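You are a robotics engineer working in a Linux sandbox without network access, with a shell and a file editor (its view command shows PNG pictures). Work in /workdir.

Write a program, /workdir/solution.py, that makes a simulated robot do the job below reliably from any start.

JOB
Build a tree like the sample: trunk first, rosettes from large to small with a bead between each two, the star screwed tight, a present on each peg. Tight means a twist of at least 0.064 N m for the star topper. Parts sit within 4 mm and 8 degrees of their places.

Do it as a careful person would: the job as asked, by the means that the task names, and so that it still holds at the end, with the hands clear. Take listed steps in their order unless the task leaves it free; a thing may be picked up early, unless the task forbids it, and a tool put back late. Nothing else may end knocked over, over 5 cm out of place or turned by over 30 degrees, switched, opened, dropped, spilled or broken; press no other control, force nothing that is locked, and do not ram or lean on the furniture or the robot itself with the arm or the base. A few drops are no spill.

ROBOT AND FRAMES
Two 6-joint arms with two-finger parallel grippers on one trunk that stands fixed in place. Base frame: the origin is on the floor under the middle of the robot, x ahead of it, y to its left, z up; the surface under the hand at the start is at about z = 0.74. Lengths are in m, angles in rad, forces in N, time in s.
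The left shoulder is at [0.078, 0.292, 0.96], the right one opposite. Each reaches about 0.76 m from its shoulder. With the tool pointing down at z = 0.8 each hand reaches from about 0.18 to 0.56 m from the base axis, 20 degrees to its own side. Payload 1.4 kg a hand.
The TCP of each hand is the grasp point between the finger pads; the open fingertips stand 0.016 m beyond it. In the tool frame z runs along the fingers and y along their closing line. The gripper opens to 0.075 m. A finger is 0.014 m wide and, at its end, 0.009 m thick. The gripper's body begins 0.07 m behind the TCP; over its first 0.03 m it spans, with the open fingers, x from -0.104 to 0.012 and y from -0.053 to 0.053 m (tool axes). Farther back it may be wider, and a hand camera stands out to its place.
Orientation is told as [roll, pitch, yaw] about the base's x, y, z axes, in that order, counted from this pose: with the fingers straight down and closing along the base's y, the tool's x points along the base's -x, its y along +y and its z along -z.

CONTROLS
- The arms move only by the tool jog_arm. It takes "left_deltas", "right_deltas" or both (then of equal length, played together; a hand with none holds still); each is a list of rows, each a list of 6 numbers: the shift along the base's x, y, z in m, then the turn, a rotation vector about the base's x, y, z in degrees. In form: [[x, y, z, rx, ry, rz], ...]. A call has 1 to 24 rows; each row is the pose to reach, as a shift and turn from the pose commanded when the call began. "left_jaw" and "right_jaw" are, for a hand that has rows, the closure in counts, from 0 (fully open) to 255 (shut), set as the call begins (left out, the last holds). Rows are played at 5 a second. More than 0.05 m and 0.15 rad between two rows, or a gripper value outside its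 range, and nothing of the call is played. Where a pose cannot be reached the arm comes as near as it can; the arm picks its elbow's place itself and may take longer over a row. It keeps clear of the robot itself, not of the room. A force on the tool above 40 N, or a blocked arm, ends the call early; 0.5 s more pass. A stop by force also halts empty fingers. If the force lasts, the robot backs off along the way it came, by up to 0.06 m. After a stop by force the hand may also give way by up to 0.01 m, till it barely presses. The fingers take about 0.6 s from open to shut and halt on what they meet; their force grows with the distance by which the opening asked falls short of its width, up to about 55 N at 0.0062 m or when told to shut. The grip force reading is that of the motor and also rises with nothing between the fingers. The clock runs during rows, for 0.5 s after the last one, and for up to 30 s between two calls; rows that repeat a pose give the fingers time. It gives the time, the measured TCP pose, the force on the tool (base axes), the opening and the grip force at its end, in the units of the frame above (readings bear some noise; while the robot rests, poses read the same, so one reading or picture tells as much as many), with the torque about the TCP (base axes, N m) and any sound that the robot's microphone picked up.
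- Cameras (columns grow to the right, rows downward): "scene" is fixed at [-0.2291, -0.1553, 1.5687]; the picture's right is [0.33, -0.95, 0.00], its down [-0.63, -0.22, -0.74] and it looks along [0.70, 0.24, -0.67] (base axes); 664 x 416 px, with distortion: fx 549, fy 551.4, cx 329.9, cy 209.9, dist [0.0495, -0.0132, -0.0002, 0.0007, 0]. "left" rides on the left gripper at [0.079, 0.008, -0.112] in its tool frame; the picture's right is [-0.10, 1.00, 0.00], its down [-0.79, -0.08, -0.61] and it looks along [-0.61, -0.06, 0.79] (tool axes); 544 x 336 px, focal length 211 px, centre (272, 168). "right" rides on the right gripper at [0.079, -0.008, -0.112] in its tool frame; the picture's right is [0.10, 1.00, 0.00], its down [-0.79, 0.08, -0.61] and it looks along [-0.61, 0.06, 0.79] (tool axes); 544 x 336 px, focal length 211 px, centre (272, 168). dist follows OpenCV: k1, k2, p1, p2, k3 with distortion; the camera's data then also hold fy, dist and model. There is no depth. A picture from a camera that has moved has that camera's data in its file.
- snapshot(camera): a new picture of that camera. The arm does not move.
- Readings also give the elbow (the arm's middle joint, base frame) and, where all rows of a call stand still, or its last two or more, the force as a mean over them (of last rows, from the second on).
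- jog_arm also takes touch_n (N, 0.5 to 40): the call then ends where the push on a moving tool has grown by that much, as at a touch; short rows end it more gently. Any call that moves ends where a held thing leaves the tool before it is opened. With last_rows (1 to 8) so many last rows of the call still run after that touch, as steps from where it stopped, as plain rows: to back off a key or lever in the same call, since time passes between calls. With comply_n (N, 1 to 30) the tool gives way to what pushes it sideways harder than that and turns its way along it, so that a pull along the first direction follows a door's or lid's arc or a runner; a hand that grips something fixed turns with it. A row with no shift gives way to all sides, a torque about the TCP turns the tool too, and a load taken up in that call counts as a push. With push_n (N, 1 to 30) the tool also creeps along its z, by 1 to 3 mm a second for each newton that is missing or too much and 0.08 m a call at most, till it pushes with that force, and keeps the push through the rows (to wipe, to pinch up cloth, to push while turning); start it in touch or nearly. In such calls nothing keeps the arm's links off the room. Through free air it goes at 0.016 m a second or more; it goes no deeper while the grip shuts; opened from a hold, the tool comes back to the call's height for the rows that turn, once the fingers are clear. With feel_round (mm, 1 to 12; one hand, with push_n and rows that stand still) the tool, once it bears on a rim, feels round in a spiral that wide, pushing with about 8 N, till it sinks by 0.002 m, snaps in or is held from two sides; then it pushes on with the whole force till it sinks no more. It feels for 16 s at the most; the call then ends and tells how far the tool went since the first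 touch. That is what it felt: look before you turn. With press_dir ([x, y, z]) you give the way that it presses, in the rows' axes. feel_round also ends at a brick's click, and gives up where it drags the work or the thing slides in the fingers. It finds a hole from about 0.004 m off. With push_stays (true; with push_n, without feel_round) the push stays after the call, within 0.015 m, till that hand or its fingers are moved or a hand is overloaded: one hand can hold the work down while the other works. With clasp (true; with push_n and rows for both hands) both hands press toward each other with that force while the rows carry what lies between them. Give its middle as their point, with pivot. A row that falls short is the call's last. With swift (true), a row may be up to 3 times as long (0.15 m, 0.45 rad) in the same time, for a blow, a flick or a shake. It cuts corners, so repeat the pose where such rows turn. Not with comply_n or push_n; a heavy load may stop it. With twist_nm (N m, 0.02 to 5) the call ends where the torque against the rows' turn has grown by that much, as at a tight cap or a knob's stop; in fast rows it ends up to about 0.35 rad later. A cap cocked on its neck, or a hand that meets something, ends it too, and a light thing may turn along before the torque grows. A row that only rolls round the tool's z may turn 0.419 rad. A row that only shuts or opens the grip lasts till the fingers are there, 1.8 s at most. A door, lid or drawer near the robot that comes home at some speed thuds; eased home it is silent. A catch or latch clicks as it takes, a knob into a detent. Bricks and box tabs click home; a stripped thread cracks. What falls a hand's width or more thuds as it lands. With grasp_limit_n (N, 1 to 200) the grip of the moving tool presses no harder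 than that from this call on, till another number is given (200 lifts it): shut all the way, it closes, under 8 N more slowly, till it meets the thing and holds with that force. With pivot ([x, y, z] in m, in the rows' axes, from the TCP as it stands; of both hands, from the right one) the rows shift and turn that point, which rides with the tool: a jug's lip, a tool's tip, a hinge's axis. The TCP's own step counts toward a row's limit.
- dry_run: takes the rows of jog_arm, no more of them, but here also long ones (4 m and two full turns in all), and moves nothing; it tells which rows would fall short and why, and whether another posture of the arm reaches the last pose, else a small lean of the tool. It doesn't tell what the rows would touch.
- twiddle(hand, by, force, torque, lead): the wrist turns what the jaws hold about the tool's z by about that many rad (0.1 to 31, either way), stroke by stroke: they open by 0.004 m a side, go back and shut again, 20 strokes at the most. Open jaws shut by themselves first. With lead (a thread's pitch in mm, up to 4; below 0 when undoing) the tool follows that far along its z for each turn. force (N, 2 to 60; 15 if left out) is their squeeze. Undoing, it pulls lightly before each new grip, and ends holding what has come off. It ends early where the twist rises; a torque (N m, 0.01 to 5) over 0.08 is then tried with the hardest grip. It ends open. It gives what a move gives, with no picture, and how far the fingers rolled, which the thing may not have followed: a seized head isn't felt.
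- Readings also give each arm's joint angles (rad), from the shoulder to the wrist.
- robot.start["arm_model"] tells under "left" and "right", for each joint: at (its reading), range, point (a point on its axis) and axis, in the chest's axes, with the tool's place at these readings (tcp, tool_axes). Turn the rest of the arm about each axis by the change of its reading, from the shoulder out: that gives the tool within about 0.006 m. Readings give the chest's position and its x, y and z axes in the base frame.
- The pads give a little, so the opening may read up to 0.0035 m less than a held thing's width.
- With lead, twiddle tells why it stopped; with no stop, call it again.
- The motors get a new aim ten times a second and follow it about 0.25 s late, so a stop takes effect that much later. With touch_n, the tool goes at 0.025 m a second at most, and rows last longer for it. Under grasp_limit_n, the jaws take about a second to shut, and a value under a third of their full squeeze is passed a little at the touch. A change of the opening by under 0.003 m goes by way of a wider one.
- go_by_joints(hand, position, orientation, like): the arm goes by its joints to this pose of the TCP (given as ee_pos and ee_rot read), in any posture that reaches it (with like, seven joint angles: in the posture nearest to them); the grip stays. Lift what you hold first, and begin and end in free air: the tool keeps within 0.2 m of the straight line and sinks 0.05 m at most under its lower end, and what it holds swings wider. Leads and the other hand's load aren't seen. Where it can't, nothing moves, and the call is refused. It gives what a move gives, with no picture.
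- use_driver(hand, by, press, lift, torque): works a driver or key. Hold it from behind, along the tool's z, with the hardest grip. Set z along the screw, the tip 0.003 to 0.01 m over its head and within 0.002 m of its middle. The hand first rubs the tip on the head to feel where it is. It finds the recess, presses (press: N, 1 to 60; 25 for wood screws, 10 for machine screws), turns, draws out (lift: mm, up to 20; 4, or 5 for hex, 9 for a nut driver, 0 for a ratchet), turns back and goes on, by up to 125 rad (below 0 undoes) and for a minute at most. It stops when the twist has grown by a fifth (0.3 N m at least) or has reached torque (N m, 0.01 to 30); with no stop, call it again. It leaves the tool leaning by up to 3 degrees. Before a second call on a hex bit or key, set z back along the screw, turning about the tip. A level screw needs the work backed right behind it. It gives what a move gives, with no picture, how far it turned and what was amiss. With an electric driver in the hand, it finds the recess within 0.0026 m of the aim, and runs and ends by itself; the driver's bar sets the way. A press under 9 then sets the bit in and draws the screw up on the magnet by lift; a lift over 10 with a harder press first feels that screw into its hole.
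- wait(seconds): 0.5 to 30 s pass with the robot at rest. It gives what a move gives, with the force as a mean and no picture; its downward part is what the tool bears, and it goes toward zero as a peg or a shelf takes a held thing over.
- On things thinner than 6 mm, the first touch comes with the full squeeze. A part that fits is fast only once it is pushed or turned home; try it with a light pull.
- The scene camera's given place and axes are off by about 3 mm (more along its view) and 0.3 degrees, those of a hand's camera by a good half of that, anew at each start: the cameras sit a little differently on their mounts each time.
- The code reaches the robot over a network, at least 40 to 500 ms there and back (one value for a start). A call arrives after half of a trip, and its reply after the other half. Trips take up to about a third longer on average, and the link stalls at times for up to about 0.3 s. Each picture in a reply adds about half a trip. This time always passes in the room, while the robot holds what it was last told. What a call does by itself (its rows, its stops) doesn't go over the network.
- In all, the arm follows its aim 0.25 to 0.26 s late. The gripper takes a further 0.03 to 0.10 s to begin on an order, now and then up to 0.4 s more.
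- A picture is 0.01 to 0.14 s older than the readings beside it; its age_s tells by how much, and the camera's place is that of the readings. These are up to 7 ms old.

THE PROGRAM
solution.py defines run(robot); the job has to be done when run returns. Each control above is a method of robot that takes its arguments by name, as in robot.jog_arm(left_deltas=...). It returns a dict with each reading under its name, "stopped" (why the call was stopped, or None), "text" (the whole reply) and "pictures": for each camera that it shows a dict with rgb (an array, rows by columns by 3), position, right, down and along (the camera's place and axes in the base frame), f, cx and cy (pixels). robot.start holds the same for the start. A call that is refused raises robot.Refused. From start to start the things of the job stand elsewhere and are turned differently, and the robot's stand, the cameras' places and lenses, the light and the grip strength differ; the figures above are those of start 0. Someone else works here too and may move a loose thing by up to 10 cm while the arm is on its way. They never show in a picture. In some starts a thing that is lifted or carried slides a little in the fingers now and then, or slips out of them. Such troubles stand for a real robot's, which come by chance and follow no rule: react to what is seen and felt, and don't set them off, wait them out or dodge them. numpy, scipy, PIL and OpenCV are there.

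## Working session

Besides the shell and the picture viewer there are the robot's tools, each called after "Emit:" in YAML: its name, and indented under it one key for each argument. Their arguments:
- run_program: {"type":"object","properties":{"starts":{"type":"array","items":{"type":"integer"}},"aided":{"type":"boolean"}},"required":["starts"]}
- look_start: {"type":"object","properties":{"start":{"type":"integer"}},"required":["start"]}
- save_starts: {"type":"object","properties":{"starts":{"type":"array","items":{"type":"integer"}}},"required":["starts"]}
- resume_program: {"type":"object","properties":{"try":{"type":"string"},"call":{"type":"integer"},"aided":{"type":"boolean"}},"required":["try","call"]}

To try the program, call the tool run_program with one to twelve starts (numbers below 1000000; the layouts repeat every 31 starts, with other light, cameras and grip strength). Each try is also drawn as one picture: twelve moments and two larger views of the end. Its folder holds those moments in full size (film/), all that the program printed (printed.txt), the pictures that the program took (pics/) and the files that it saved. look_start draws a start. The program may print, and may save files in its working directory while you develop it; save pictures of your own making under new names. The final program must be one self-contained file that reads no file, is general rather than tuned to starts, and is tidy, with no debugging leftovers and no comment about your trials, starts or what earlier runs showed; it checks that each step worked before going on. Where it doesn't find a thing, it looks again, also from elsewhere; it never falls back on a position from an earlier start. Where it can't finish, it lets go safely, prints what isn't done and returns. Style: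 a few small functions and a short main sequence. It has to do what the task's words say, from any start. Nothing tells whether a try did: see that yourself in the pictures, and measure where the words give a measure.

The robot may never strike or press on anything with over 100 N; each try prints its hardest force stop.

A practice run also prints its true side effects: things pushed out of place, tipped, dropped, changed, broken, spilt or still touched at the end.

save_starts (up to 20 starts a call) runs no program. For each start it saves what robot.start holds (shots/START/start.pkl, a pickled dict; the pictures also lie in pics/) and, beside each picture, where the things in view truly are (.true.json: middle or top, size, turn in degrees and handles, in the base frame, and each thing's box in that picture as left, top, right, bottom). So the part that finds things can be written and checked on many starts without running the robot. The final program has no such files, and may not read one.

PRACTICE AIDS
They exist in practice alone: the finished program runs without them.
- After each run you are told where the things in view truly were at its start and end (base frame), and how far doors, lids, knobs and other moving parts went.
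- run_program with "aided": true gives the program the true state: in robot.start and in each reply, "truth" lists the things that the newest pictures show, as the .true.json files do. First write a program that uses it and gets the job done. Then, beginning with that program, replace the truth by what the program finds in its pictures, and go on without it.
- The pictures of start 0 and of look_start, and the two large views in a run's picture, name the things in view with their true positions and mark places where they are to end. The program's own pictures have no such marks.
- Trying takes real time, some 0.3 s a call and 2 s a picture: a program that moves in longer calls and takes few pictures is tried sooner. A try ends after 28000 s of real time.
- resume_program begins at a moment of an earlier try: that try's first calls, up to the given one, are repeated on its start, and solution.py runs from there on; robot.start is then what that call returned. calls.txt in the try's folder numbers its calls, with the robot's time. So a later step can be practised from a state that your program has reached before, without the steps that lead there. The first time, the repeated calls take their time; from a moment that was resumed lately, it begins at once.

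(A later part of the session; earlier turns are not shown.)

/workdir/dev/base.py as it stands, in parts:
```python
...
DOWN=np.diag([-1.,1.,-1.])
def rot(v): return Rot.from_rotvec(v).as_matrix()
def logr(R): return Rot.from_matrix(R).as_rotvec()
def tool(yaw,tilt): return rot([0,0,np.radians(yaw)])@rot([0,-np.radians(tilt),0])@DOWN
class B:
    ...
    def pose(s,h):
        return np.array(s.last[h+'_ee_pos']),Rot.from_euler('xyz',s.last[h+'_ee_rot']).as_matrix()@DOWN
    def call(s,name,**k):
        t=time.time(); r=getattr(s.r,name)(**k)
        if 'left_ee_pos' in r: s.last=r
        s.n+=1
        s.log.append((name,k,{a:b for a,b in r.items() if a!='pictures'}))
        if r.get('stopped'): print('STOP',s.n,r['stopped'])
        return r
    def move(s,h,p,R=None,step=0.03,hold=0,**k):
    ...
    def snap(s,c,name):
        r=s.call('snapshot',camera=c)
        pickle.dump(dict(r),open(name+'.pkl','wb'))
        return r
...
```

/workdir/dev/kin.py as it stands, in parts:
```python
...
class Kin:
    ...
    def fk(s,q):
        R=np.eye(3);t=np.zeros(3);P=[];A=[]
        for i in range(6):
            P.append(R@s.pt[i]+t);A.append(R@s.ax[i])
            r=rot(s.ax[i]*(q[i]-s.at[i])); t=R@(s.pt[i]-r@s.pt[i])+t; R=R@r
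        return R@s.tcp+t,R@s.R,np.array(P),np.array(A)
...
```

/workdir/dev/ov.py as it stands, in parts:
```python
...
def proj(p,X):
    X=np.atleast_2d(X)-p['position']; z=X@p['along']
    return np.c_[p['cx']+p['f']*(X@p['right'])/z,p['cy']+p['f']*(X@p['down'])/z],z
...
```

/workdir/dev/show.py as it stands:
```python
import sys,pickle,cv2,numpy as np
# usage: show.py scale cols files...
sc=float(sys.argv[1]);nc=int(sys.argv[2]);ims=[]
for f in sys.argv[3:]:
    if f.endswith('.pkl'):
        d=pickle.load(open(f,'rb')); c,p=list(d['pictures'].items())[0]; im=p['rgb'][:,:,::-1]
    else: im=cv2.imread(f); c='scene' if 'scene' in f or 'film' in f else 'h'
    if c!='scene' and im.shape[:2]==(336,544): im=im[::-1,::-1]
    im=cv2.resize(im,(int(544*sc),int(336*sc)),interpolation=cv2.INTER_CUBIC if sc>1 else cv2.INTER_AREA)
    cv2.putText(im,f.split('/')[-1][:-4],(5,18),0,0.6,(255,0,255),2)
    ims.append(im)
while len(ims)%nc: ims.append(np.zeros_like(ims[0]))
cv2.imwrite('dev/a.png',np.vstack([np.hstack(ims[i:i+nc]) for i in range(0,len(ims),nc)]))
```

```bash
cd /workdir; head -40 runs/005_start0/printed.txt | cut -c1-200; python3 dev/show.py 1.2 2 runs/005_start0/a[0-5].pkl
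```

```text
 go 1 left err [ 1.7 -0.3  1.3] [0.0113 0.0198 0.3781] F [-0.5, -1.4, -0.6] t 2.2
 go 2 right err [ 1.3 -0.6  4.7] [ 0.1783 -0.1021 -0.0801] F [0.0, -1.0, 0.1] t 4.8
 go 3 right err [0.  2.5 0.8] [0.1388 0.0946 0.5377] F [-4.6, -1.8, -0.4] t 6.7
 go 4 right err [-0.3 -0.2 -0.7] [ 0.2311 -0.0436 -0.2592] F [-1.1, 0.4, 0.6] t 7.5
 go 5 right err [-0.8258 -1.8373 -1.3207] [-0.044  -0.1477 -0.4673] F [1.3, 0.4, 0.7] t 9.4
 go 6 right err [-1.4258 -0.6373 -2.1207] [-0.1693  0.2425 -0.1139] F [-0.6, -0.8, 0.2] t 10.2
8 [ 0.6314 -0.2842  0.7869] [0.4, 0.1, -0.1] [0.02, 0.0, -0.01] 0.0099 star [0.632, -0.287, 0.775] [0.74, 0.809] 123.0 1 stand [0.489, 0.07, 0.868] -88.0 0 None
 go 10 right err [  6.2  -6.9 -25.3] [0.0935 0.263  0.246 ] F [1.5, 0.0, -0.9] t 19.1
10 [ 0.5562 -0.2069  1.0347] [1.5, 0.0, -0.9] [0.03, 0.02, -0.02] 0.0099 star [0.558, -0.208, 1.023] [0.988, 1.057] 124.0 1 stand [0.489, 0.07, 0.868] -88.0 0 None
 go 11 right err [-1.8 -0.4 -1.7] [ 0.0271  0.1698 -0.0178] F [2.1, 0.7, 0.8] t 22.7
11 [ 0.4482 -0.0504  1.0683] [2.1, 0.7, 0.8] [-0.04, 0.07, -0.02] 0.0099 star [0.447, -0.051, 1.052] [1.017, 1.087] -140.0 1 stand [0.489, 0.07, 0.868] -88.0 0 None
 go 12 right err [-0.3  1.1  1.7] [ 0.2428 -0.2284  0.0829] F [-4.3, -3.0, -2.6] t 24.5
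 go 13 right err [0.5 1.  0.7] [ 0.2503 -0.1972 -0.0993] F [0.0, 0.2, 1.1] t 25.2
13 [0.4895 0.071  1.0662] [0.0, 0.2, 1.1] [0.02, 0.02, 0.01] 0.0099 star [0.489, 0.07, 1.049] [1.015, 1.084] -105.0 1 stand [0.489, 0.07, 0.868] -88.0 0 None
 go 14 right err [-0.8 -0.4 -4.1] [-0.6251  0.7767  0.1273] F [0.6, 0.1, 0.2] t 26.4
14 [0.4887 0.0706 1.0476] [0.6, 0.1, 0.2] [0.03, -0.01, -0.01] 0.0099 star [0.488, 0.069, 1.031] [0.995, 1.066] -104.0 2 stand [0.489, 0.07, 0.868] -88.0 0 None
 go 15 right err [ 1.   0.1 -0.9] [-0.1232 -0.0373  0.1096] F [0.9, 0.8, 0.6] t 27.6
15 [0.4907 0.0717 1.0502] [0.9, 0.8, 0.6] [-0.06, -0.01, 0.01] 0.0099 star [0.49, 0.071, 1.033] [0.998, 1.068] -104.0 1 stand [0.489, 0.07, 0.868] -88.0 0 None
 go 16 right err [-0.4 -0.5 -0.8] [ 0.115  -0.0288 -0.1404] F [-0.2, 0.7, -0.6] t 28.7
16 [0.4893 0.0702 1.0509] [-0.2, 0.7, -0.6] [0.01, 0.02, 0.0] 0.0099 star [0.488, 0.07, 1.034] [0.999, 1.069] -105.0 1 stand [0.489, 0.07, 0.868] -88.0 0 None
 go 17 right err [-0.6 -0.1  2. ] [ 0.2426 -0.2287 -0.0317] F [-1.0, 0.2, -0.7] t 29.9
17 [0.4897 0.0701 1.0534] [-1.0, 0.2, -0.7] [-0.02, 0.03, -0.05] 0.0099 star [0.488, 0.07, 1.036] [1.002, 1.071] -105.0 1 stand [0.489, 0.07, 0.868] -88.0 0 None
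 go 18 right err [0.2 0.5 2.8] [ 0.0858 -0.392   0.2022] F [-1.6, -1.1, -0.9] t 31.1
18 [0.4909 0.0706 1.0547] [-1.6, -1.1, -0.9] [-0.03, -0.03, -0.03] 0.0099 star [0.489, 0.071, 1.038] [1.003, 1.073] -104.0 1 stand [0.489, 0.07, 0.868] -88.0 0 None
 go 19 right err [0.2 1.  1.7] [-0.0197 -0.0967  0.2345] F [-0.2, -0.6, -0.1] t 32.2
 go 20 left err [-4.1626  0.8862 -3.5   ] [ 0.3471  0.3719 -0.6939] F [-1.1, 0.0, -1.3] t 34.0
23 [0.4912 0.0701 1.0488] [-0.7, 0.3, 0.4] [0.0, 0.04, -0.01] 0.0099 star [0.489, 0.07, 1.032] [0.997, 1.067] -104.0 1 stand [0.489, 0.07, 0.868] -88.0 0 None
24 [0.4915 0.0704 1.0462] [0.4, 0.6, -0.4] [0.02, 0.05, -0.01] 0.0099 star [0.489, 0.071, 1.029] [0.994, 1.064] -104.0 1 stand [0.489, 0.07, 0.868] -88.0 0 None
25 [0.4921 0.0702 1.0422] [-0.5, -0.4, -0.5] [0.03, -0.08, -0.01] 0.0099 star [0.49, 0.07, 1.025] [0.991, 1.06] -104.0 0 stand [0.49, 0.07, 0.868] -88.0 0 None
26 [0.4917 0.0701 1.0421] [0.4, 0.7, 0.7] [-0.1, -0.06, -0.02] 0.0099 star [0.49, 0.07, 1.025] [0.991, 1.06] -104.0 0 stand [0.489, 0.07, 0.868] -88.0 0 None
27 [0.491  0.0704 1.0421] [1.0, 0.3, 1.7] [-0.15, -0.04, 0.01] 0.0099 star [0.489, 0.07, 1.025] [0.991, 1.059] -104.0 0 stand [0.489, 0.07, 0.868] -88.0 0 None
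28 [0.4916 0.07   1.0418] [0.8, 1.5, 1.9] [-0.12, -0.06, 0.03] 0.0099 star [0.49, 0.07, 1.025] [0.991, 1.059] -104.0 0 stand [0.489, 0.07, 0.868] -88.0 0 None
29 [0.4915 0.0702 1.0416] [0.3, -0.1, 2.8] [-0.13, 0.01, 0.0] 0.0099 star [0.49, 0.07, 1.025] [0.991, 1.059] -104.0 0 stand [0.489, 0.07, 0.868] -88.0 0 None
30 [0.4907 0.0706 1.0416] [0.7, -0.4, 3.9] [-0.17, 0.0, -0.04] 0.0099 star [0.489, 0.07, 1.025] [0.991, 1.059] -104.0 0 stand [0.489, 0.07, 0.868] -88.0 0 None
 go 33 left err [ 3.3 -1.1  0.4] [-0.2446 -0.4279  0.4927] F [-0.4, -0.2, -0.3] t 43.9
34 [0.4912 0.0704 1.0424] [2.6, 0.6, 2.1] [-0.15, 0.01, 0.05] 0.0099 star [0.49, 0.07, 1.025] [0.991, 1.059] -113.0 0 stand [0.489, 0.07, 0.868] -88.0 0 None
35 [0.4927 0.0694 1.0417] [-2.3, -2.1, 0.3] [-0.04, -0.07, 0.02] 0.0099 star [0.49, 0.07, 1.025] [0.991, 1.06] -123.0 0 stand [0.49, 0.07, 0.868] -88.0 0 None
36 [0.4913 0.0712 1.0427] [1.4, 2.8, 4.0] [-0.15, 0.04, 0.06] 0.0099 star [0.49, 0.07, 1.025] [0.991, 1.06] -133.0 0 stand [0.49, 0.07, 0.868] -88.0 0 None
37 [0.4922 0.0698 1.0421] [-2.0, -1.5, -0.2] [0.0, -0.1, 0.03] 0.0099 star [0.491, 0.07, 1.025] [0.991, 1.06] -143.0 0 stand [0.49, 0.07, 0.868] -88.0 0 None
38 [0.492  0.0703 1.0421] [-3.1, -4.2, -1.3] [-0.01, -0.08, 0.07] 0.0099 star [0.491, 0.07, 1.025] [0.991, 1.06] -153.0 0 stand [0.49, 0.07, 0.868] -88.0 0 None
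```

View /workdir/dev/a.png

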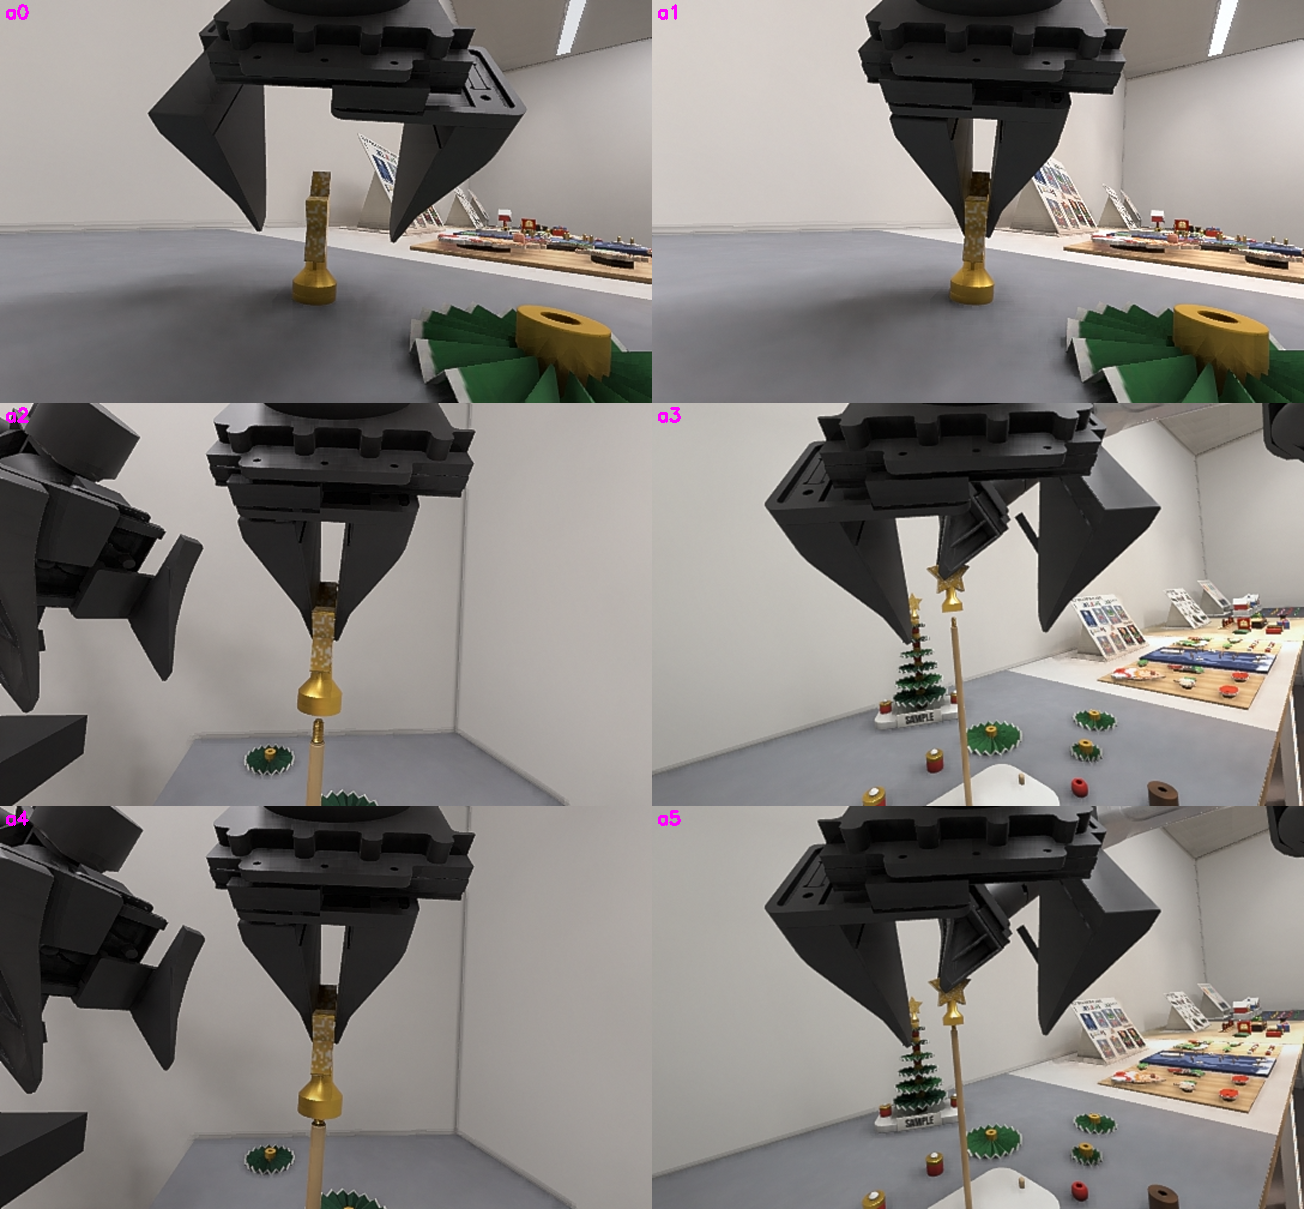

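```bash
cd /workdir
cat > dev/e4.py <<'E'
def find(b,name):
    return [t for t in b.last['truth'] if t['name']==name][0]
def st(b,h='right'):
    t=find(b,'star topper');s=find(b,'tree stand');r=b.last
    print(b.n,b.pose(h)[0],r[h+'_wrist_force'],r[h+'_wrist_torque'],r[h+'_gripper_width'],'star',t['centre'],t['foot_top_z'],t['yaw'],t['tilt'],'stand',s['centre'][:2],s['yaw'],s['tilt'],r.get('heard'))
def run(robot):
    b=B(robot); h='right'
    st(b)
    c=np.array([0.4905,0.069,0])
    for k in range(24):
        t=find(b,'star topper')
        y0=(t['yaw']-45)%90+45
        z=t['foot_top_z'][0]+0.049
        # swing back above the star
        p,R=b.pose(h); yn=np.degrees(np.arctan2(R[1,2],R[0,2]))
        b.move(h,c+[0,0,z+0.03]-0.03*np.array([np.cos(np.radians(yn)),np.sin(np.radians(yn)),0]),tool(yn,70))
        b.move(h,c+[0,0,z+0.03]-0.03*np.array([np.cos(np.radians(y0)),np.sin(np.radians(y0)),0]),tool(y0,70),hold=1)
        b.move(h,c+[0,0,z],tool(y0,70),hold=1); b.move(h,c+[0,0,z],tool(y0,70))
        b.move(h,b.pose(h)[0],jaw=255,hold=5,grasp_limit_n=10); st(b)
        if k<2: b.snap(h,'a%d'%k)
        for i in range(3):
            a=(y0+5)/3
            b.call('jog_arm',right_deltas=[[0,0,0,0,0,-a*j/6] for j in range(1,7)]); st(b)
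        b.move(h,b.pose(h)[0],jaw=0,hold=3)
        if abs(find(b,'tree stand')['yaw']+88)>8: break
    pickle.dump(b.log,open('log.pkl','wb'))
E
cat dev/base.py dev/e4.py > solution.py; sed -n 38,44p runs/005_start0/calls.txt
```

```text
38 48.8 s jog_arm
39 49.7 s jog_arm
40 50.7 s jog_arm
41 53.0 s jog_arm
42 53.1 s snapshot
43 55.7 s jog_arm
44 56.5 s jog_arm
```

Emit:
resume_program:
  try: "005_start0"
  call: 41
  aided: true

```text
start 0: the program ran to its end; ended at 496 s after 218 calls; force stops 0; side effects: none; picture: runs/006_start0/film.png
truly, at the start (base frame, m): tree stand middle [0.489, 0.07, 0.868], turned -88.0 degrees; tree trunk middle [0.362, -0.124, 0.754], turned -62.0 degrees; paper rosette middle [0.59, 0.304, 0.749], turned -72.0 degrees; spacer bead middle [0.469, 0.258, 0.748], turned -96.0 degrees; paper rosette middle [0.642, -0.086, 0.749], turned -96.0 degrees; spacer bead middle [0.356, 0.189, 0.748], turned 107.0 degrees; paper rosette middle [0.47, 0.486, 0.749], turned -123.0 degrees; spacer bead middle [0.342, 0.093, 0.748], turned -99.0 degrees; paper rosette middle [0.536, -0.283, 0.749], turned 65.0 degrees; spacer bead middle [0.446, -0.079, 0.748], turned -61.0 degrees; paper rosette middle [0.382, 0.267, 0.749], turned -103.0 degrees; spacer bead middle [0.331, 0.013, 0.748], turned -93.0 degrees; paper rosette middle [0.487, -0.167, 0.749], turned -94.0 degrees; round present middle [0.61, 0.146, 0.755], turned -51.0 degrees; round present middle [0.637, 0.041, 0.755], turned 43.0 degrees; star topper middle [0.634, -0.286, 0.774], turned 124.0 degrees
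truly, at the end (base frame, m): tree stand middle [0.492, 0.075, 0.868], turned -166.0 degrees; tree trunk middle [0.362, -0.124, 0.754], turned -62.0 degrees; paper rosette middle [0.59, 0.304, 0.749], turned -72.0 degrees; spacer bead middle [0.469, 0.258, 0.748], turned -96.0 degrees; paper rosette middle [0.642, -0.086, 0.749], turned -96.0 degrees; spacer bead middle [0.356, 0.189, 0.748], turned 107.0 degrees; paper rosette middle [0.47, 0.486, 0.749], turned -123.0 degrees; spacer bead middle [0.342, 0.093, 0.748], turned -99.0 degrees; paper rosette middle [0.536, -0.283, 0.749], turned 65.0 degrees; spacer bead middle [0.446, -0.079, 0.748], turned -61.0 degrees; paper rosette middle [0.382, 0.267, 0.749], turned -103.0 degrees; spacer bead middle [0.331, 0.013, 0.748], turned -93.0 degrees; paper rosette middle [0.487, -0.167, 0.749], turned -94.0 degrees; round present middle [0.61, 0.146, 0.755], turned -51.0 degrees; round present middle [0.637, 0.041, 0.755], turned 43.0 degrees; star topper middle [0.492, 0.075, 1.019], turned 178.0 degrees
d [0.493, 0.069] -91.0 0 None
187 [0.493  0.0688 1.0279] [1.0, -0.4, -0.3] [-0.01, -0.04, 0.0] 0.0441 star [0.493, 0.069, 1.02] [0.985, 1.054] 175.0 0 stand [0.493, 0.069] -91.0 0 None
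188 [0.4915 0.0684 1.0287] [3.6, 2.7, 0.6] [-0.08, 0.07, 0.0] 0.0441 star [0.492, 0.069, 1.02] [0.985, 1.054] 146.0 0 stand [0.493, 0.069] -91.0 0 None
189 [0.489  0.0697 1.0281] [-1.8, -3.2, -1.4] [-0.01, 0.11, 0.03] 0.0442 star [0.492, 0.069, 1.02] [0.985, 1.054] 116.0 0 stand [0.492, 0.069] -91.0 0 None
190 [0.4895 0.0697 1.0283] [-2.9, -4.3, 0.2] [0.14, -0.03, 0.05] 0.0442 star [0.493, 0.069, 1.02] [0.985, 1.054] 86.0 0 stand [0.493, 0.069] -91.0 0 None
196 [0.4931 0.0691 1.0297] [0.2, 0.6, 0.3] [0.06, -0.09, 0.04] 0.0098 star [0.492, 0.069, 1.02] [0.985, 1.054] 86.0 0 stand [0.493, 0.069] -91.0 0 None
197 [0.4931 0.0683 1.0309] [-0.4, 0.3, -0.4] [-0.1, -0.13, 0.0] 0.0098 star [0.493, 0.069, 1.019] [0.985, 1.054] 56.0 0 stand [0.493, 0.069] -91.0 0 None
198 [0.4891 0.0695 1.0305] [-0.3, -1.1, -0.5] [-0.07, 0.02, 0.0] 0.0098 star [0.491, 0.069, 1.02] [0.985, 1.054] 26.0 0 stand [0.492, 0.069] -91.0 0 None
199 [0.4896 0.07   1.0308] [0.0, 0.7, 0.4] [-0.06, -0.11, 0.02] 0.0098 star [0.493, 0.069, 1.019] [0.985, 1.054] -4.0 0 stand [0.493, 0.069] -91.0 0 None
205 [0.493  0.0681 1.0272] [-0.1, -0.6, -0.5] [-0.01, -0.09, -0.01] 0.0442 star [0.493, 0.069, 1.019] [0.985, 1.054] -5.0 0 stand [0.492, 0.069] -91.0 0 None
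206 [0.4914 0.0684 1.028 ] [0.8, 0.5, 0.0] [-0.04, -0.1, 0.03] 0.0442 star [0.493, 0.069, 1.019] [0.985, 1.054] -34.0 0 stand [0.493, 0.069] -91.0 0 None
207 [0.489  0.0693 1.0279] [-1.1, -0.8, -1.7] [0.04, 0.01, 0.02] 0.044 star [0.492, 0.069, 1.019] [0.985, 1.054] -64.0 0 stand [0.492, 0.069] -91.0 0 None
208 [0.4885 0.0697 1.0282] [-0.6, -0.8, -0.8] [0.01, 0.02, 0.03] 0.044 star [0.493, 0.069, 1.019] [0.985, 1.053] -94.0 0 stand [0.493, 0.069] -91.0 0 None
214 [0.4931 0.0689 1.0313] [1.3, 0.4, 0.3] [0.02, 0.05, 0.13] 0.0099 star [0.492, 0.069, 1.019] [0.985, 1.053] -94.0 0 stand [0.492, 0.069] -91.0 0 None
215 [0.4877 0.0743 1.0319] [0.2, 0.3, 1.3] [-0.07, 0.0, 0.29] 0.01 star [0.486, 0.077, 1.019] [0.985, 1.053] -121.0 0 stand [0.486, 0.077] -104.0 0 None
216 [0.4874 0.0749 1.0325] [1.6, 1.2, 0.1] [0.0, 0.04, 0.34] 0.0099 star [0.489, 0.075, 1.019] [0.985, 1.053] -152.0 0 stand [0.489, 0.075] -135.0 0 None
217 [0.4892 0.0751 1.0323] [-2.1, -2.6, 0.2] [0.07, -0.07, 0.34] 0.0099 star [0.492, 0.075, 1.019] [0.985, 1.053] 178.0 0 stand [0.492, 0.075] -166.0 0 None
```

```bash
cd /workdir; grep star runs/006_start0/printed.txt | awk 'NR%4==2||NR%4==1' | sed 's/star//;s/None//' | cut -c1-170 | head -42; python3 dev/show.py 1 2 runs/006_start0/a[01].pkl
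```

```text
0 [0.4909 0.0663 1.0347] [-0.1, -0.8, -0.3] [-0.01, 0.0, 0.01] 0.075  [0.492, 0.069, 1.025] [0.99, 1.059] -173.0 0 stand [0.492, 0.069] -91.0 0 
5 [0.4908 0.0682 1.0336] [0.6, 0.6, -0.1] [-0.01, 0.06, 0.03] 0.0464  [0.491, 0.069, 1.025] [0.99, 1.06] -173.0 0 stand [0.492, 0.069] -91.0 0 
9 [0.4894 0.069  1.0335] [-2.7, -4.5, -0.6] [0.0, -0.05, 0.08] 0.0443  [0.493, 0.069, 1.025] [0.99, 1.059] 87.0 0 stand [0.492, 0.069] -91.0 0 
15 [0.4929 0.0688 1.0371] [1.1, -0.3, 0.3] [0.08, -0.01, 0.05] 0.0095  [0.492, 0.069, 1.025] [0.99, 1.059] 87.0 0 stand [0.492, 0.069] -91.0 0 
19 [0.4888 0.0705 1.0378] [-2.9, -4.1, 0.0] [0.03, -0.08, 0.08] 0.0095  [0.493, 0.069, 1.024] [0.99, 1.059] -4.0 0 stand [0.492, 0.069] -91.0 0 
25 [0.4917 0.069  1.0347] [-0.3, 0.2, 0.1] [0.01, 0.07, 0.04] 0.0477  [0.491, 0.069, 1.024] [0.99, 1.059] -5.0 0 stand [0.492, 0.069] -91.0 0 
28 [0.4885 0.0705 1.036 ] [1.2, 0.5, -1.5] [0.08, 0.0, 0.04] 0.0477  [0.493, 0.069, 1.024] [0.99, 1.058] -95.0 0 stand [0.493, 0.069] -91.0 0 
34 [0.4931 0.0693 1.0368] [0.4, 0.1, 0.0] [-0.01, -0.02, 0.02] 0.0096  [0.493, 0.069, 1.024] [0.99, 1.058] -96.0 0 stand [0.493, 0.069] -91.0 0 
37 [0.4903 0.0703 1.0379] [-1.9, -3.3, -0.9] [0.03, 0.0, 0.02] 0.0096  [0.493, 0.069, 1.024] [0.989, 1.058] 175.0 0 stand [0.493, 0.069] -91.0 0 
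43 [0.4929 0.0694 1.0312] [1.7, -0.1, -0.2] [0.01, -0.07, 0.0] 0.0442  [0.493, 0.069, 1.024] [0.989, 1.058] 175.0 0 stand [0.493, 0.069] -91.0 0 
46 [0.4898 0.0703 1.0319] [-3.3, -4.3, -0.2] [0.08, -0.06, 0.02] 0.0439  [0.493, 0.069, 1.024] [0.989, 1.058] 86.0 0 stand [0.493, 0.069] -91.0 0 
52 [0.4939 0.0699 1.0366] [0.5, -0.2, 0.0] [0.03, -0.04, 0.03] 0.0099  [0.493, 0.069, 1.024] [0.989, 1.058] 86.0 0 stand [0.493, 0.069] -91.0 0 
55 [0.4904 0.0702 1.0379] [2.2, 2.2, 0.5] [-0.08, -0.02, 0.02] 0.0099  [0.493, 0.069, 1.023] [0.989, 1.058] -4.0 0 stand [0.492, 0.069] -91.0 0 
61 [0.4932 0.0683 1.0367] [-0.9, -0.6, -0.1] [0.05, 0.06, 0.0] 0.0481  [0.492, 0.069, 1.023] [0.989, 1.058] -4.0 0 stand [0.492, 0.069] -91.0 0 
64 [0.4897 0.0691 1.0376] [-2.9, -3.3, -0.2] [0.07, 0.03, 0.05] 0.0481  [0.493, 0.069, 1.023] [0.989, 1.057] -94.0 0 stand [0.493, 0.069] -91.0 0 
70 [0.4933 0.0696 1.0356] [1.6, 0.5, 0.2] [-0.01, 0.0, -0.02] 0.01  [0.493, 0.069, 1.023] [0.989, 1.057] -95.0 0 stand [0.493, 0.069] -91.0 0 
73 [0.4902 0.0693 1.0366] [-1.3, -3.0, 0.6] [0.04, 0.05, 0.05] 0.01  [0.493, 0.069, 1.023] [0.988, 1.057] 176.0 0 stand [0.493, 0.069] -91.0 0 
79 [0.4918 0.0693 1.0337] [0.9, 0.6, 0.0] [0.03, 0.07, 0.0] 0.0479  [0.491, 0.069, 1.023] [0.988, 1.058] 176.0 0 stand [0.492, 0.069] -91.0 0 
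82 [0.4898 0.0696 1.0346] [-2.1, -2.3, -1.4] [0.04, -0.04, 0.02] 0.0481  [0.493, 0.069, 1.023] [0.988, 1.057] 86.0 0 stand [0.493, 0.069] -91.0 0 
88 [0.4936 0.0695 1.0348] [-0.2, -0.2, -0.1] [-0.04, -0.04, 0.02] 0.0097  [0.493, 0.069, 1.023] [0.988, 1.057] 86.0 0 stand [0.493, 0.069] -91.0 0 
91 [0.4905 0.0696 1.0356] [-2.2, -3.7, 0.0] [0.04, -0.06, 0.04] 0.0097  [0.493, 0.069, 1.022] [0.988, 1.057] -4.0 0 stand [0.493, 0.069] -91.0 0 
97 [0.493  0.0687 1.034 ] [-0.1, 0.1, 0.3] [0.04, 0.03, 0.03] 0.0483  [0.492, 0.069, 1.022] [0.988, 1.057] -5.0 0 stand [0.492, 0.069] -91.0 0 
100 [0.4889 0.0704 1.0348] [-1.8, -2.0, 0.2] [-0.05, -0.01, 0.06] 0.0483  [0.493, 0.069, 1.022] [0.988, 1.056] -94.0 0 stand [0.492, 0.069] -91.0 0 
106 [0.4928 0.0691 1.0321] [1.5, 1.3, 0.2] [0.03, -0.02, 0.02] 0.01  [0.492, 0.069, 1.022] [0.988, 1.057] -94.0 0 stand [0.492, 0.069] -91.0 0 
109 [0.4896 0.07   1.0326] [-4.3, -4.4, -0.2] [0.01, 0.15, 0.08] 0.01  [0.492, 0.069, 1.022] [0.987, 1.056] 176.0 0 stand [0.493, 0.069] -91.0 0 
115 [0.4919 0.0678 1.0332] [-0.3, 0.0, 0.3] [0.01, 0.05, 0.04] 0.0482  [0.491, 0.069, 1.022] [0.987, 1.057] 176.0 0 stand [0.492, 0.069] -91.0 0 
118 [0.4896 0.0704 1.0348] [0.9, 2.4, 0.7] [0.08, 0.01, 0.06] 0.0483  [0.494, 0.069, 1.022] [0.987, 1.056] 86.0 0 stand [0.493, 0.069] -91.0 0 
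124 [0.4938 0.0699 1.0315] [-0.7, -0.1, -0.1] [0.11, -0.03, -0.03] 0.0095  [0.493, 0.069, 1.022] [0.987, 1.056] 86.0 0 stand [0.493, 0.069] -91.0 0 
127 [0.4902 0.0704 1.0327] [-1.9, -3.0, -1.3] [-0.04, -0.12, 0.06] 0.0095  [0.493, 0.069, 1.021] [0.987, 1.056] -5.0 0 stand [0.493, 0.069] -91.0 0 
133 [0.4928 0.069  1.0344] [1.2, 1.2, 0.0] [-0.03, 0.09, 0.04] 0.0482  [0.492, 0.069, 1.021] [0.987, 1.056] -4.0 0 stand [0.492, 0.069] -91.0 0 
136 [0.4904 0.0687 1.035 ] [-3.0, -3.5, 0.0] [-0.03, -0.08, 0.07] 0.0482  [0.493, 0.069, 1.021] [0.987, 1.055] -92.0 0 stand [0.493, 0.069] -91.0 0 
142 [0.4932 0.0693 1.0337] [0.0, -0.1, -1.3] [0.06, -0.02, 0.0] 0.0095  [0.492, 0.069, 1.021] [0.987, 1.055] -93.0 0 stand [0.493, 0.069] -91.0 0 
145 [0.4891 0.0705 1.0346] [-0.2, -2.1, 0.3] [-0.02, 0.01, 0.03] 0.0095  [0.493, 0.069, 1.021] [0.986, 1.055] 176.0 0 stand [0.493, 0.069] -91.0 0 
151 [0.4931 0.0696 1.0335] [1.9, 0.2, 0.1] [0.0, 0.06, -0.03] 0.0481  [0.492, 0.069, 1.021] [0.986, 1.055] 175.0 0 stand [0.493, 0.069] -91.0 0 
154 [0.4902 0.0708 1.0343] [-3.7, -4.1, -0.1] [0.1, 0.06, 0.09] 0.0481  [0.494, 0.069, 1.021] [0.986, 1.055] 85.0 0 stand [0.493, 0.069] -90.0 0 
160 [0.4936 0.0691 1.0311] [0.4, 0.5, -0.1] [-0.05, -0.01, 0.03] 0.01  [0.493, 0.069, 1.021] [0.986, 1.055] 85.0 0 stand [0.493, 0.069] -90.0 0 
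163 [0.4898 0.07   1.0321] [-1.3, -2.6, -0.5] [-0.02, -0.02, 0.01] 0.01  [0.493, 0.069, 1.02] [0.986, 1.055] -4.0 0 stand [0.493, 0.069] -90.0 0 
169 [0.4931 0.07   1.031 ] [-0.6, 0.2, -0.8] [-0.01, -0.02, 0.04] 0.048  [0.493, 0.069, 1.02] [0.986, 1.055] -4.0 0 stand [0.493, 0.069] -90.0 0 
172 [0.4895 0.0706 1.0318] [-0.6, -1.9, -0.1] [0.11, 0.0, 0.06] 0.048  [0.493, 0.069, 1.02] [0.986, 1.054] -94.0 0 stand [0.493, 0.069] -90.0 0 
178 [0.4934 0.07   1.0325] [0.1, -0.5, 0.4] [-0.01, -0.09, 0.03] 0.0098  [0.493, 0.069, 1.02] [0.986, 1.054] -95.0 0 stand [0.493, 0.069] -90.0 0 
181 [0.4907 0.0694 1.0332] [-1.8, -1.7, 0.7] [-0.03, 0.07, 0.0] 0.0098  [0.493, 0.069, 1.02] [0.985, 1.054] 176.0 0 stand [0.493, 0.069] -91.0 0 
187 [0.493  0.0688 1.0279] [1.0, -0.4, -0.3] [-0.01, -0.04, 0.0] 0.0441  [0.493, 0.069, 1.02] [0.985, 1.054] 175.0 0 stand [0.493, 0.069] -91.0 0 
```

View /workdir/dev/a.png

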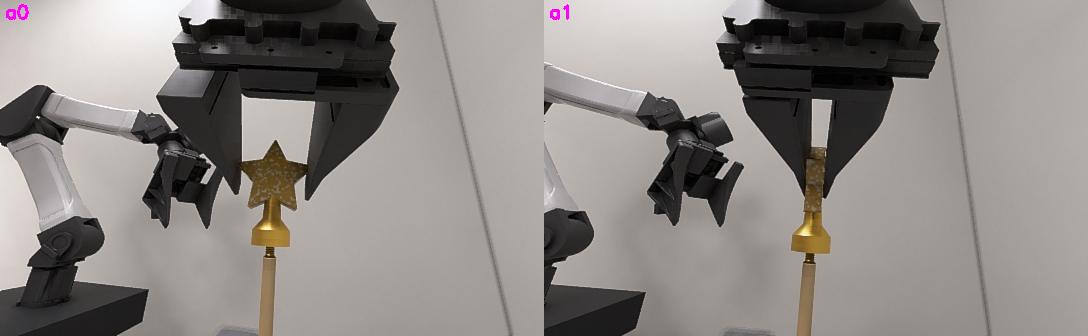

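```bash
cd /workdir
cat > dev/l1.py <<'E'
import sys; sys.path.insert(0,'dev')
from base import *
d=pickle.load(open('shots/0/start.pkl','rb'))
log=pickle.load(open('runs/003_start0/log.pkl','rb'))
def pose(r,h): return np.array(r[h+'_ee_pos']),Rot.from_euler('xyz',r[h+'_ee_rot']).as_matrix()@DOWN
c={h:pose(d,h) for h in ['left','right']}
for n,k,r in log:
    for h in c:
        if h+'_deltas' in k:
            x=np.array(k[h+'_deltas'][-1]); c[h]=(c[h][0]+x[:3],rot(np.radians(x[3:]))@c[h][1])
            p,R=pose(r,h); print(h,len(k[h+'_deltas']),r['time'],p,(p-c[h][0])*1000,np.degrees(logr(R@c[h][1].T)).round(1))
E
python3 dev/l1.py
```

```text
left 6 1.8 [0.2802 0.1994 1.032 ] [ 0.2 -0.6  2. ] [0.1 0.2 0.3]
left 9 4.4 [0.4899 0.0723 1.0251] [1.1 1.7 2.1] [-0.1  0.2  0.2]
left 1 5.1 [0.4886 0.0698 1.0247] [0.7 1.5 1.8] [-0.2  0.1  0.1]
left 1 5.9 [0.4885 0.0695 1.0248] [0.2 1.  1.6] [-0.3 -0.1 -0.1]
left 1 6.7 [0.4881 0.07   1.0243] [-0.7  1.   0.9] [ 0.1 -0.1  0.1]
left 1 8.0 [0.4888 0.0695 1.0113] [-0.9  0.5  2.2] [-0.1 -0.1 -0.1]
left 1 8.8 [0.4892 0.0695 1.0107] [-0.7 -0.   2.9] [-0.2 -0.  -0.2]
left 1 9.6 [0.4889 0.0703 1.0101] [-0.8  0.3  3. ] [-0.  -0.1  0.2]
left 2 11.1 [0.4882 0.069  1.0432] [-1.6 -0.7  1.2] [ 0.1 -0.1 -0. ]
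left 5 12.7 [0.3594 0.1403 1.0436] [ 1.1499 -0.9939 -0.2   ] [ 0.   0.  -0.2]
left 6 14.4 [0.3997 0.119  0.8782] [0.0832 0.9435 3.    ] [ 0.  -0.2 -0.2]
left 1 15.2 [0.3992 0.1178 0.8743] [-1.4835  1.6809  2.3   ] [ 0.   0.2 -0.2]
left 4 16.7 [0.3602 0.1863 0.7908] [ 2.7165 -1.0191  3.1   ] [-0.2 -0.  -0.1]
left 1 17.5 [0.3526 0.1897 0.7858] [-0.6835 -0.3191 -1.1   ] [0.3 0.4 0. ]
left 4 18.9 [0.3826 0.2679 0.7895] [-0.0835  0.5809 -1.6   ] [0.1 0.4 0.2]
left 1 19.7 [0.3818 0.2674 0.7891] [-0.2835  0.9809 -2.5   ] [-0.   0.4  0.3]
right 8 21.9 [ 0.4022 -0.2996  0.9031] [2.3 0.4 3.1] [-0.1 -0.2  0.1]
right 7 23.9 [ 0.5781 -0.2876  0.8188] [ 0.4 -1.2  1.9] [-0.2 -0.4  0.3]
right 1 24.7 [ 0.5802 -0.2868  0.8201] [ 0.6 -2.   2. ] [ 0.1 -0.3  0.1]
right 6 26.6 [ 0.486  -0.1664  0.7837] [-0.4 -1.4 -4.3] [-0.1  0.2 -0. ]
right 1 27.3 [ 0.4867 -0.1669  0.7897] [-0.7 -1.3 -4.6] [-0.3  0.7 -0.1]
right 5 29.0 [ 0.3612 -0.1241  0.8017] [-1.5 -1.4 -2.9] [-0.4  0.3  0.2]
right 1 29.8 [ 0.3631 -0.1222  0.8028] [-0.4  0.4 -0.1] [ 0.1 -0.1  0.3]
```

```bash
cd /workdir; mkdir -p src; python3 - <<'E'
import sys; sys.path.insert(0,'dev')
from kin import *
import pickle
np.set_printoptions(precision=5,suppress=True,linewidth=200)
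for s in [0,5]:
  d=pickle.load(open(f'shots/{s}/start.pkl','rb'))
  for h in ['left','right']:
    k=Kin(d,h); p,R,P,A=k.fk(np.array([0,0,np.pi/2,np.pi/2,np.pi/2,0])); print(p,P.ravel())
    pic=d['pictures'][h]; Rt=Rot.from_euler('xyz',d[h+'_ee_rot']).as_matrix()@DOWN
    print('  cam',Rt.T@(pic['position']-d[h+'_ee_pos']),(Rt.T@np.c_[pic['right'],pic['down'],pic['along']]).T.ravel())
E
cat > src/p1_geom.py <<'E'
"""Builds the paper tree: trunk, rosettes and beads on the rod, the star on top, presents on the pegs."""
import itertools
from dataclasses import dataclass

import cv2
import numpy as np
from scipy.optimize import least_squares
from scipy.spatial.transform import Rotation

# The work, in metres. Heights of the stand count from the floor, those of parts from their foot.
TABLE, DECK, SHOULDER_OF_ROD, ROD_TOP = 0.740, 0.760, 0.9825, 0.9955
ROD_RADIUS, PEG_OFFSET, PEG_HEIGHT = 0.004, 0.085, 0.010
ROSETTE_RADII = (0.070, 0.061, 0.052, 0.043, 0.034, 0.026)

# The robot. Points on the hand are given in the tool's axes.
SIDES = ("left", "right")
UP = np.array([0.0, 0.0, 1.0])
TOOL_DOWN = np.diag([-1.0, 1.0, -1.0])
UPPER_ARM, FOREARM, FOREARM_BEND, WRIST_DROP = 0.264, 0.2522, 0.2402, 0.0740
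WRIST = np.array([-0.044, 0.0, -0.166])
PAD_CORNER = np.array([0.007, 0.0, 0.016])
FULL_OPENING = 0.075


def unit(v):
    return v / np.linalg.norm(v, axis=-1, keepdims=True)


def cross(a, b):
    return np.array([a[1] * b[2] - a[2] * b[1], a[2] * b[0] - a[0] * b[2], a[0] * b[1] - a[1] * b[0]])


def turn(vector):
    return cv2.Rodrigues(np.asarray(vector, float))[0]


def turn_vector(matrix):
    return Rotation.from_matrix(matrix).as_rotvec()


def heading(degrees):
    return np.array([np.cos(np.radians(degrees)), np.sin(np.radians(degrees)), 0.0])


def bearing(v):
    return np.degrees(np.arctan2(v[1], v[0]))


def wrap(angle, period=360.0):
    return (angle + period / 2) % period - period / 2


def at_height(point, z):
    return np.array([point[0], point[1], z])


@dataclass
class Pose:
    p: np.ndarray
    R: np.ndarray

    @staticmethod
    def aimed(point, yaw, tilt, local=np.zeros(3)):
        """Fingers heading `yaw` and raised by `tilt` from straight down, with tool point `local` at `point`."""
        R = turn(UP * np.radians(yaw)) @ turn([0, -np.radians(tilt), 0]) @ TOOL_DOWN
        return Pose(point - R @ local, R)

    @property
    def yaw(self):
        return bearing(self.R[:, 1]) - 90

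    @property
    def tilt(self):
        return np.degrees(np.arctan2(-self.R[2, 0], -self.R[2, 2]))

    def world(self, local):
        return local @ self.R.T + self.p

    def local(self, world):
        return (world - self.p) @ self.R

    def shifted(self, shift):
        return Pose(self.p + shift, self.R)

    def turned(self, vector, pivot):
        R = turn(vector)
        return Pose(pivot + R @ (self.p - pivot), R @ self.R)

    def carrying(self, other):
        return Pose(self.world(other.p), self.R @ other.R)

    def seen_from(self, other):
        return Pose(other.local(self.p), other.R.T @ self.R)

    def steps_to(self, goal, shift=0.045, angle=0.13):
        w = turn_vector(goal.R @ self.R.T)
        n = int(max(1, np.ceil(np.linalg.norm(goal.p - self.p) / shift), np.ceil(np.linalg.norm(w) / angle)))
        return [Pose(self.p + (goal.p - self.p) * k / n, turn(w * k / n) @ self.R) for k in range(1, n + 1)]


def arm_base(side):
    return np.array([0.06, 0.3 if side == "left" else -0.3, 0.96])


def posture(side, pose):
    """Points and axes of the six joints for a tool pose, and the room (m) left to the nearest limit."""
    base, wrist, along = arm_base(side), pose.world(WRIST), pose.R[:, 2]
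    out = unit(at_height(wrist - base, 0))
    across = cross(UP, out)
    ahead = unit(cross(along, across))
    shoulder, bend = base + 0.02 * out, wrist + WRIST_DROP * cross(ahead, across)
    span = bend - shoulder
    length = np.linalg.norm(span)
    opening = np.arccos(np.clip((UPPER_ARM ** 2 + length ** 2 - FOREARM ** 2) / (2 * UPPER_ARM * length), -1, 1))
    rise = np.arctan2(span[2], span @ out) + opening
    elbow = shoulder + UPPER_ARM * (np.cos(rise) * out + np.sin(rise) * UP)
    slope = np.arctan2((bend - elbow)[2], (bend - elbow) @ out) - FOREARM_BEND
    pitch = slope - np.arctan2(ahead[2], ahead @ out) + np.pi / 2
    roll = np.arctan2(-pose.R[:, 1] @ ahead, -pose.R[:, 0] @ ahead)
    angles = min(1.536 - abs(pitch), 1.536 - abs(np.arcsin(along @ across)), 2.059 - abs(roll), 3.0 - rise)
    room = min(UPPER_ARM + FOREARM - length, length - 0.10, 0.15 * angles, (wrist - base) @ out - 0.08)
    points = np.array([base, shoulder, elbow, bend, wrist, wrist])
    return points, np.array([UP, across, across, across, ahead, along]), room


def hand_spheres(opening):
    """Spheres (x, y, z, radius) that cover the fingers, the gripper's body and the camera."""
    finger = [(0, .004, .009, .007), (-.002, .007, -.008, .010), (-.008, .012, -.030, .016),
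              (-.002, .020, -.056, .017), (-.035, .012, -.055, .018), (-.070, .012, -.072, .016)]
    fingers = [(x, s * (y + opening / 2), z, r) for x, y, z, r in finger for s in (-1, 1)]
    body = [(x, y, -.085, .016) for x in (-.090, -.068, -.046, -.024, -.002) for y in (-.040, -.013, .013, .040)]
    motor = [(-.044, 0, z, .034) for z in (-.12, -.15, -.18)]
    camera = [(.084, 0, -.119, .021), (.050, 0, -.130, .012), (.020, 0, -.140, .012)]
    return np.array(fingers + body + motor + camera)


def clearance(side, pose, obstacles, opening, load=()):
    """Least gap between arm and obstacles (upright cylinders x, y, radius, top); below zero if out of reach."""
    joints, axes, room = posture(side, pose)
    if room < 0.002:
        return room - 0.1
    local = np.vstack([hand_spheres(opening), *load])
    forearm = np.linspace(joints[2], joints[3], 7)
    centres = np.vstack([pose.world(local[:, :3]), forearm, joints[4] + 0.055 * axes[4]])
    radii = np.r_[local[:, 3], np.full(8, 0.04)]
    sideways = np.linalg.norm(centres[:, None, :2] - obstacles[:, :2], axis=2) - obstacles[:, 2]
    above = centres[:, 2:] - obstacles[:, 3]
    gaps = np.hypot(np.maximum(sideways, 0), np.maximum(above, 0)) - radii[:, None]
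    return min(gaps.min(), (centres[:, 2] - radii)[12:-8 - sum(map(len, load)) or None].min() - TABLE)
E
cat > dev/t1.py <<'E'
import sys; sys.path[:0]=['src','dev']
from p1_geom import *
import kin,pickle,json
np.set_printoptions(precision=4,suppress=True,linewidth=200)
d=pickle.load(open('shots/0/start.pkl','rb'))
rng=np.random.default_rng(0)
for h in SIDES:
  k=kin.Kin(d,h)
  for i in range(3):
    q=np.array([0,.8,1,.5,1.57,0])+rng.normal(size=6)*.4
    p,R,P,A=k.fk(q); J,ax,room=posture(h,Pose(p,R)); print(q,(J[2:4]-P[2:4]).ravel(),np.abs((ax*A).sum(1)).min(),room)
import ov
ims=[]
for f,h,o in [('runs/004_start0/a5.pkl','left','right'),('runs/004_start0/a2.pkl','right','left'),('runs/004_start0/a0.pkl','right','right'),('runs/003_start0/a9.pkl','scene','right')]:
    r=pickle.load(open(f,'rb')); pic=r['pictures'][h]; log=pickle.load(open(f[:-6]+'log.pkl','rb'))
    idx=[i for i,l in enumerate(log) if l[0]=='snapshot'][int(f[-5])]
    st=[l[2] for l in log[:idx] if 'time' in l[2]][-1]
    P=Pose(np.array(st[o+'_ee_pos']),Rotation.from_euler('xyz',st[o+'_ee_rot']).as_matrix()@TOOL_DOWN)
    S=hand_spheres(st[o+'_gripper_width']); u,z=ov.proj(pic,P.world(S[:,:3]))
    im=cv2.resize(pic['rgb'][:,:,::-1],None,fx=1.5,fy=1.5)
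    for a,b,s in zip(u,z,S):
        if b>0.03: cv2.circle(im,tuple((a*1.5).astype(int).tolist()),int(1.5*pic['f']*s[3]/b),(0,255,255),1)
    ims.append(im[::-1,::-1] if h!='scene' else cv2.resize(im,(816,504)))
cv2.imwrite('dev/a.png',np.vstack([np.hstack(ims[:2]),np.hstack(ims[2:])]))
E
python3 dev/t1.py
```

```text
[0.28098 0.30004 1.04371] [0.06    0.3     0.9191  0.07996 0.29997 0.96    0.07998 0.29999 1.22404 0.32495 0.29998 1.28397 0.36445 0.3     1.20997 0.32501 0.29997 1.17467]
  cam [ 0.07866  0.0078  -0.11171] [-0.0974   0.9953   0.00071 -0.78755 -0.0766  -0.61145 -0.60856 -0.06     0.79127]
[ 0.28095 -0.29995  1.04374] [ 0.06    -0.3      0.9191   0.08004 -0.29997  0.96     0.08    -0.29992  1.224    0.325   -0.29991  1.28401  0.36447 -0.30002  1.21005  0.32497 -0.29998  1.1747 ]
  cam [ 0.07846 -0.00791 -0.11227] [ 0.09901  0.99517 -0.00054 -0.78765  0.07805 -0.61111 -0.60812  0.06092  0.79154]
[0.28103 0.30003 1.04367] [0.06    0.3     0.9191  0.07997 0.29996 0.96    0.08    0.29993 1.22396 0.325   0.29998 1.28404 0.36446 0.30001 1.20998 0.32503 0.29997 1.17474]
  cam [ 0.07909  0.00766 -0.11181] [-0.0978   0.99522  0.00043 -0.78797 -0.0771  -0.6109  -0.60785 -0.06014  0.79176]
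[ 0.28094 -0.29999  1.04375] [ 0.06    -0.3      0.9191   0.08    -0.29994  0.96     0.08001 -0.29996  1.22404  0.32497 -0.2999   1.28404  0.36445 -0.29995  1.21     0.32494 -0.29997  1.17473]
  cam [ 0.07896 -0.00793 -0.11216] [ 0.09662  0.99533  0.00157 -0.78815  0.07754 -0.61047 -0.60782  0.05771  0.79199]
[0.0503 0.7472 1.2562 0.542  1.3557 0.1446] [ 0.0002 -0.     -0.0002  0.0001  0.     -0.0002] 0.9999999992271374 0.06510759520293014
[ 0.5216  1.1788  0.7185 -0.0062  1.3207  0.0165] [ 0.0002 -0.0001 -0.0005  0.0002 -0.0001 -0.0001] 0.9999999992719014 0.014462357409178228
[-0.93    0.7125  0.5016  0.2071  1.3523 -0.1265] [ 0.0004  0.0006 -0.0007  0.0001  0.0002  0.0001] 0.9999999998114538 0.004169142938291515
[0.1647 1.217  0.9486 1.0466 1.3039 0.1406] [ 0.     -0.     -0.0002 -0.0001  0.     -0.0002] 0.9999724096193849 0.032014567383985115
[0.3614 0.8376 0.7026 0.1313 1.3869 0.0881] [ 0.0004  0.0001 -0.0005  0.0002  0.0001 -0.0001] 0.9999724096193852 0.013470911548114861
[-0.4038  0.7163  0.9363  0.7163  1.6559  0.1421] [ 0.0002 -0.0002 -0.0002  0.0001 -0.0001 -0.0002] 0.9999724096193857 0.030834152464608966
```

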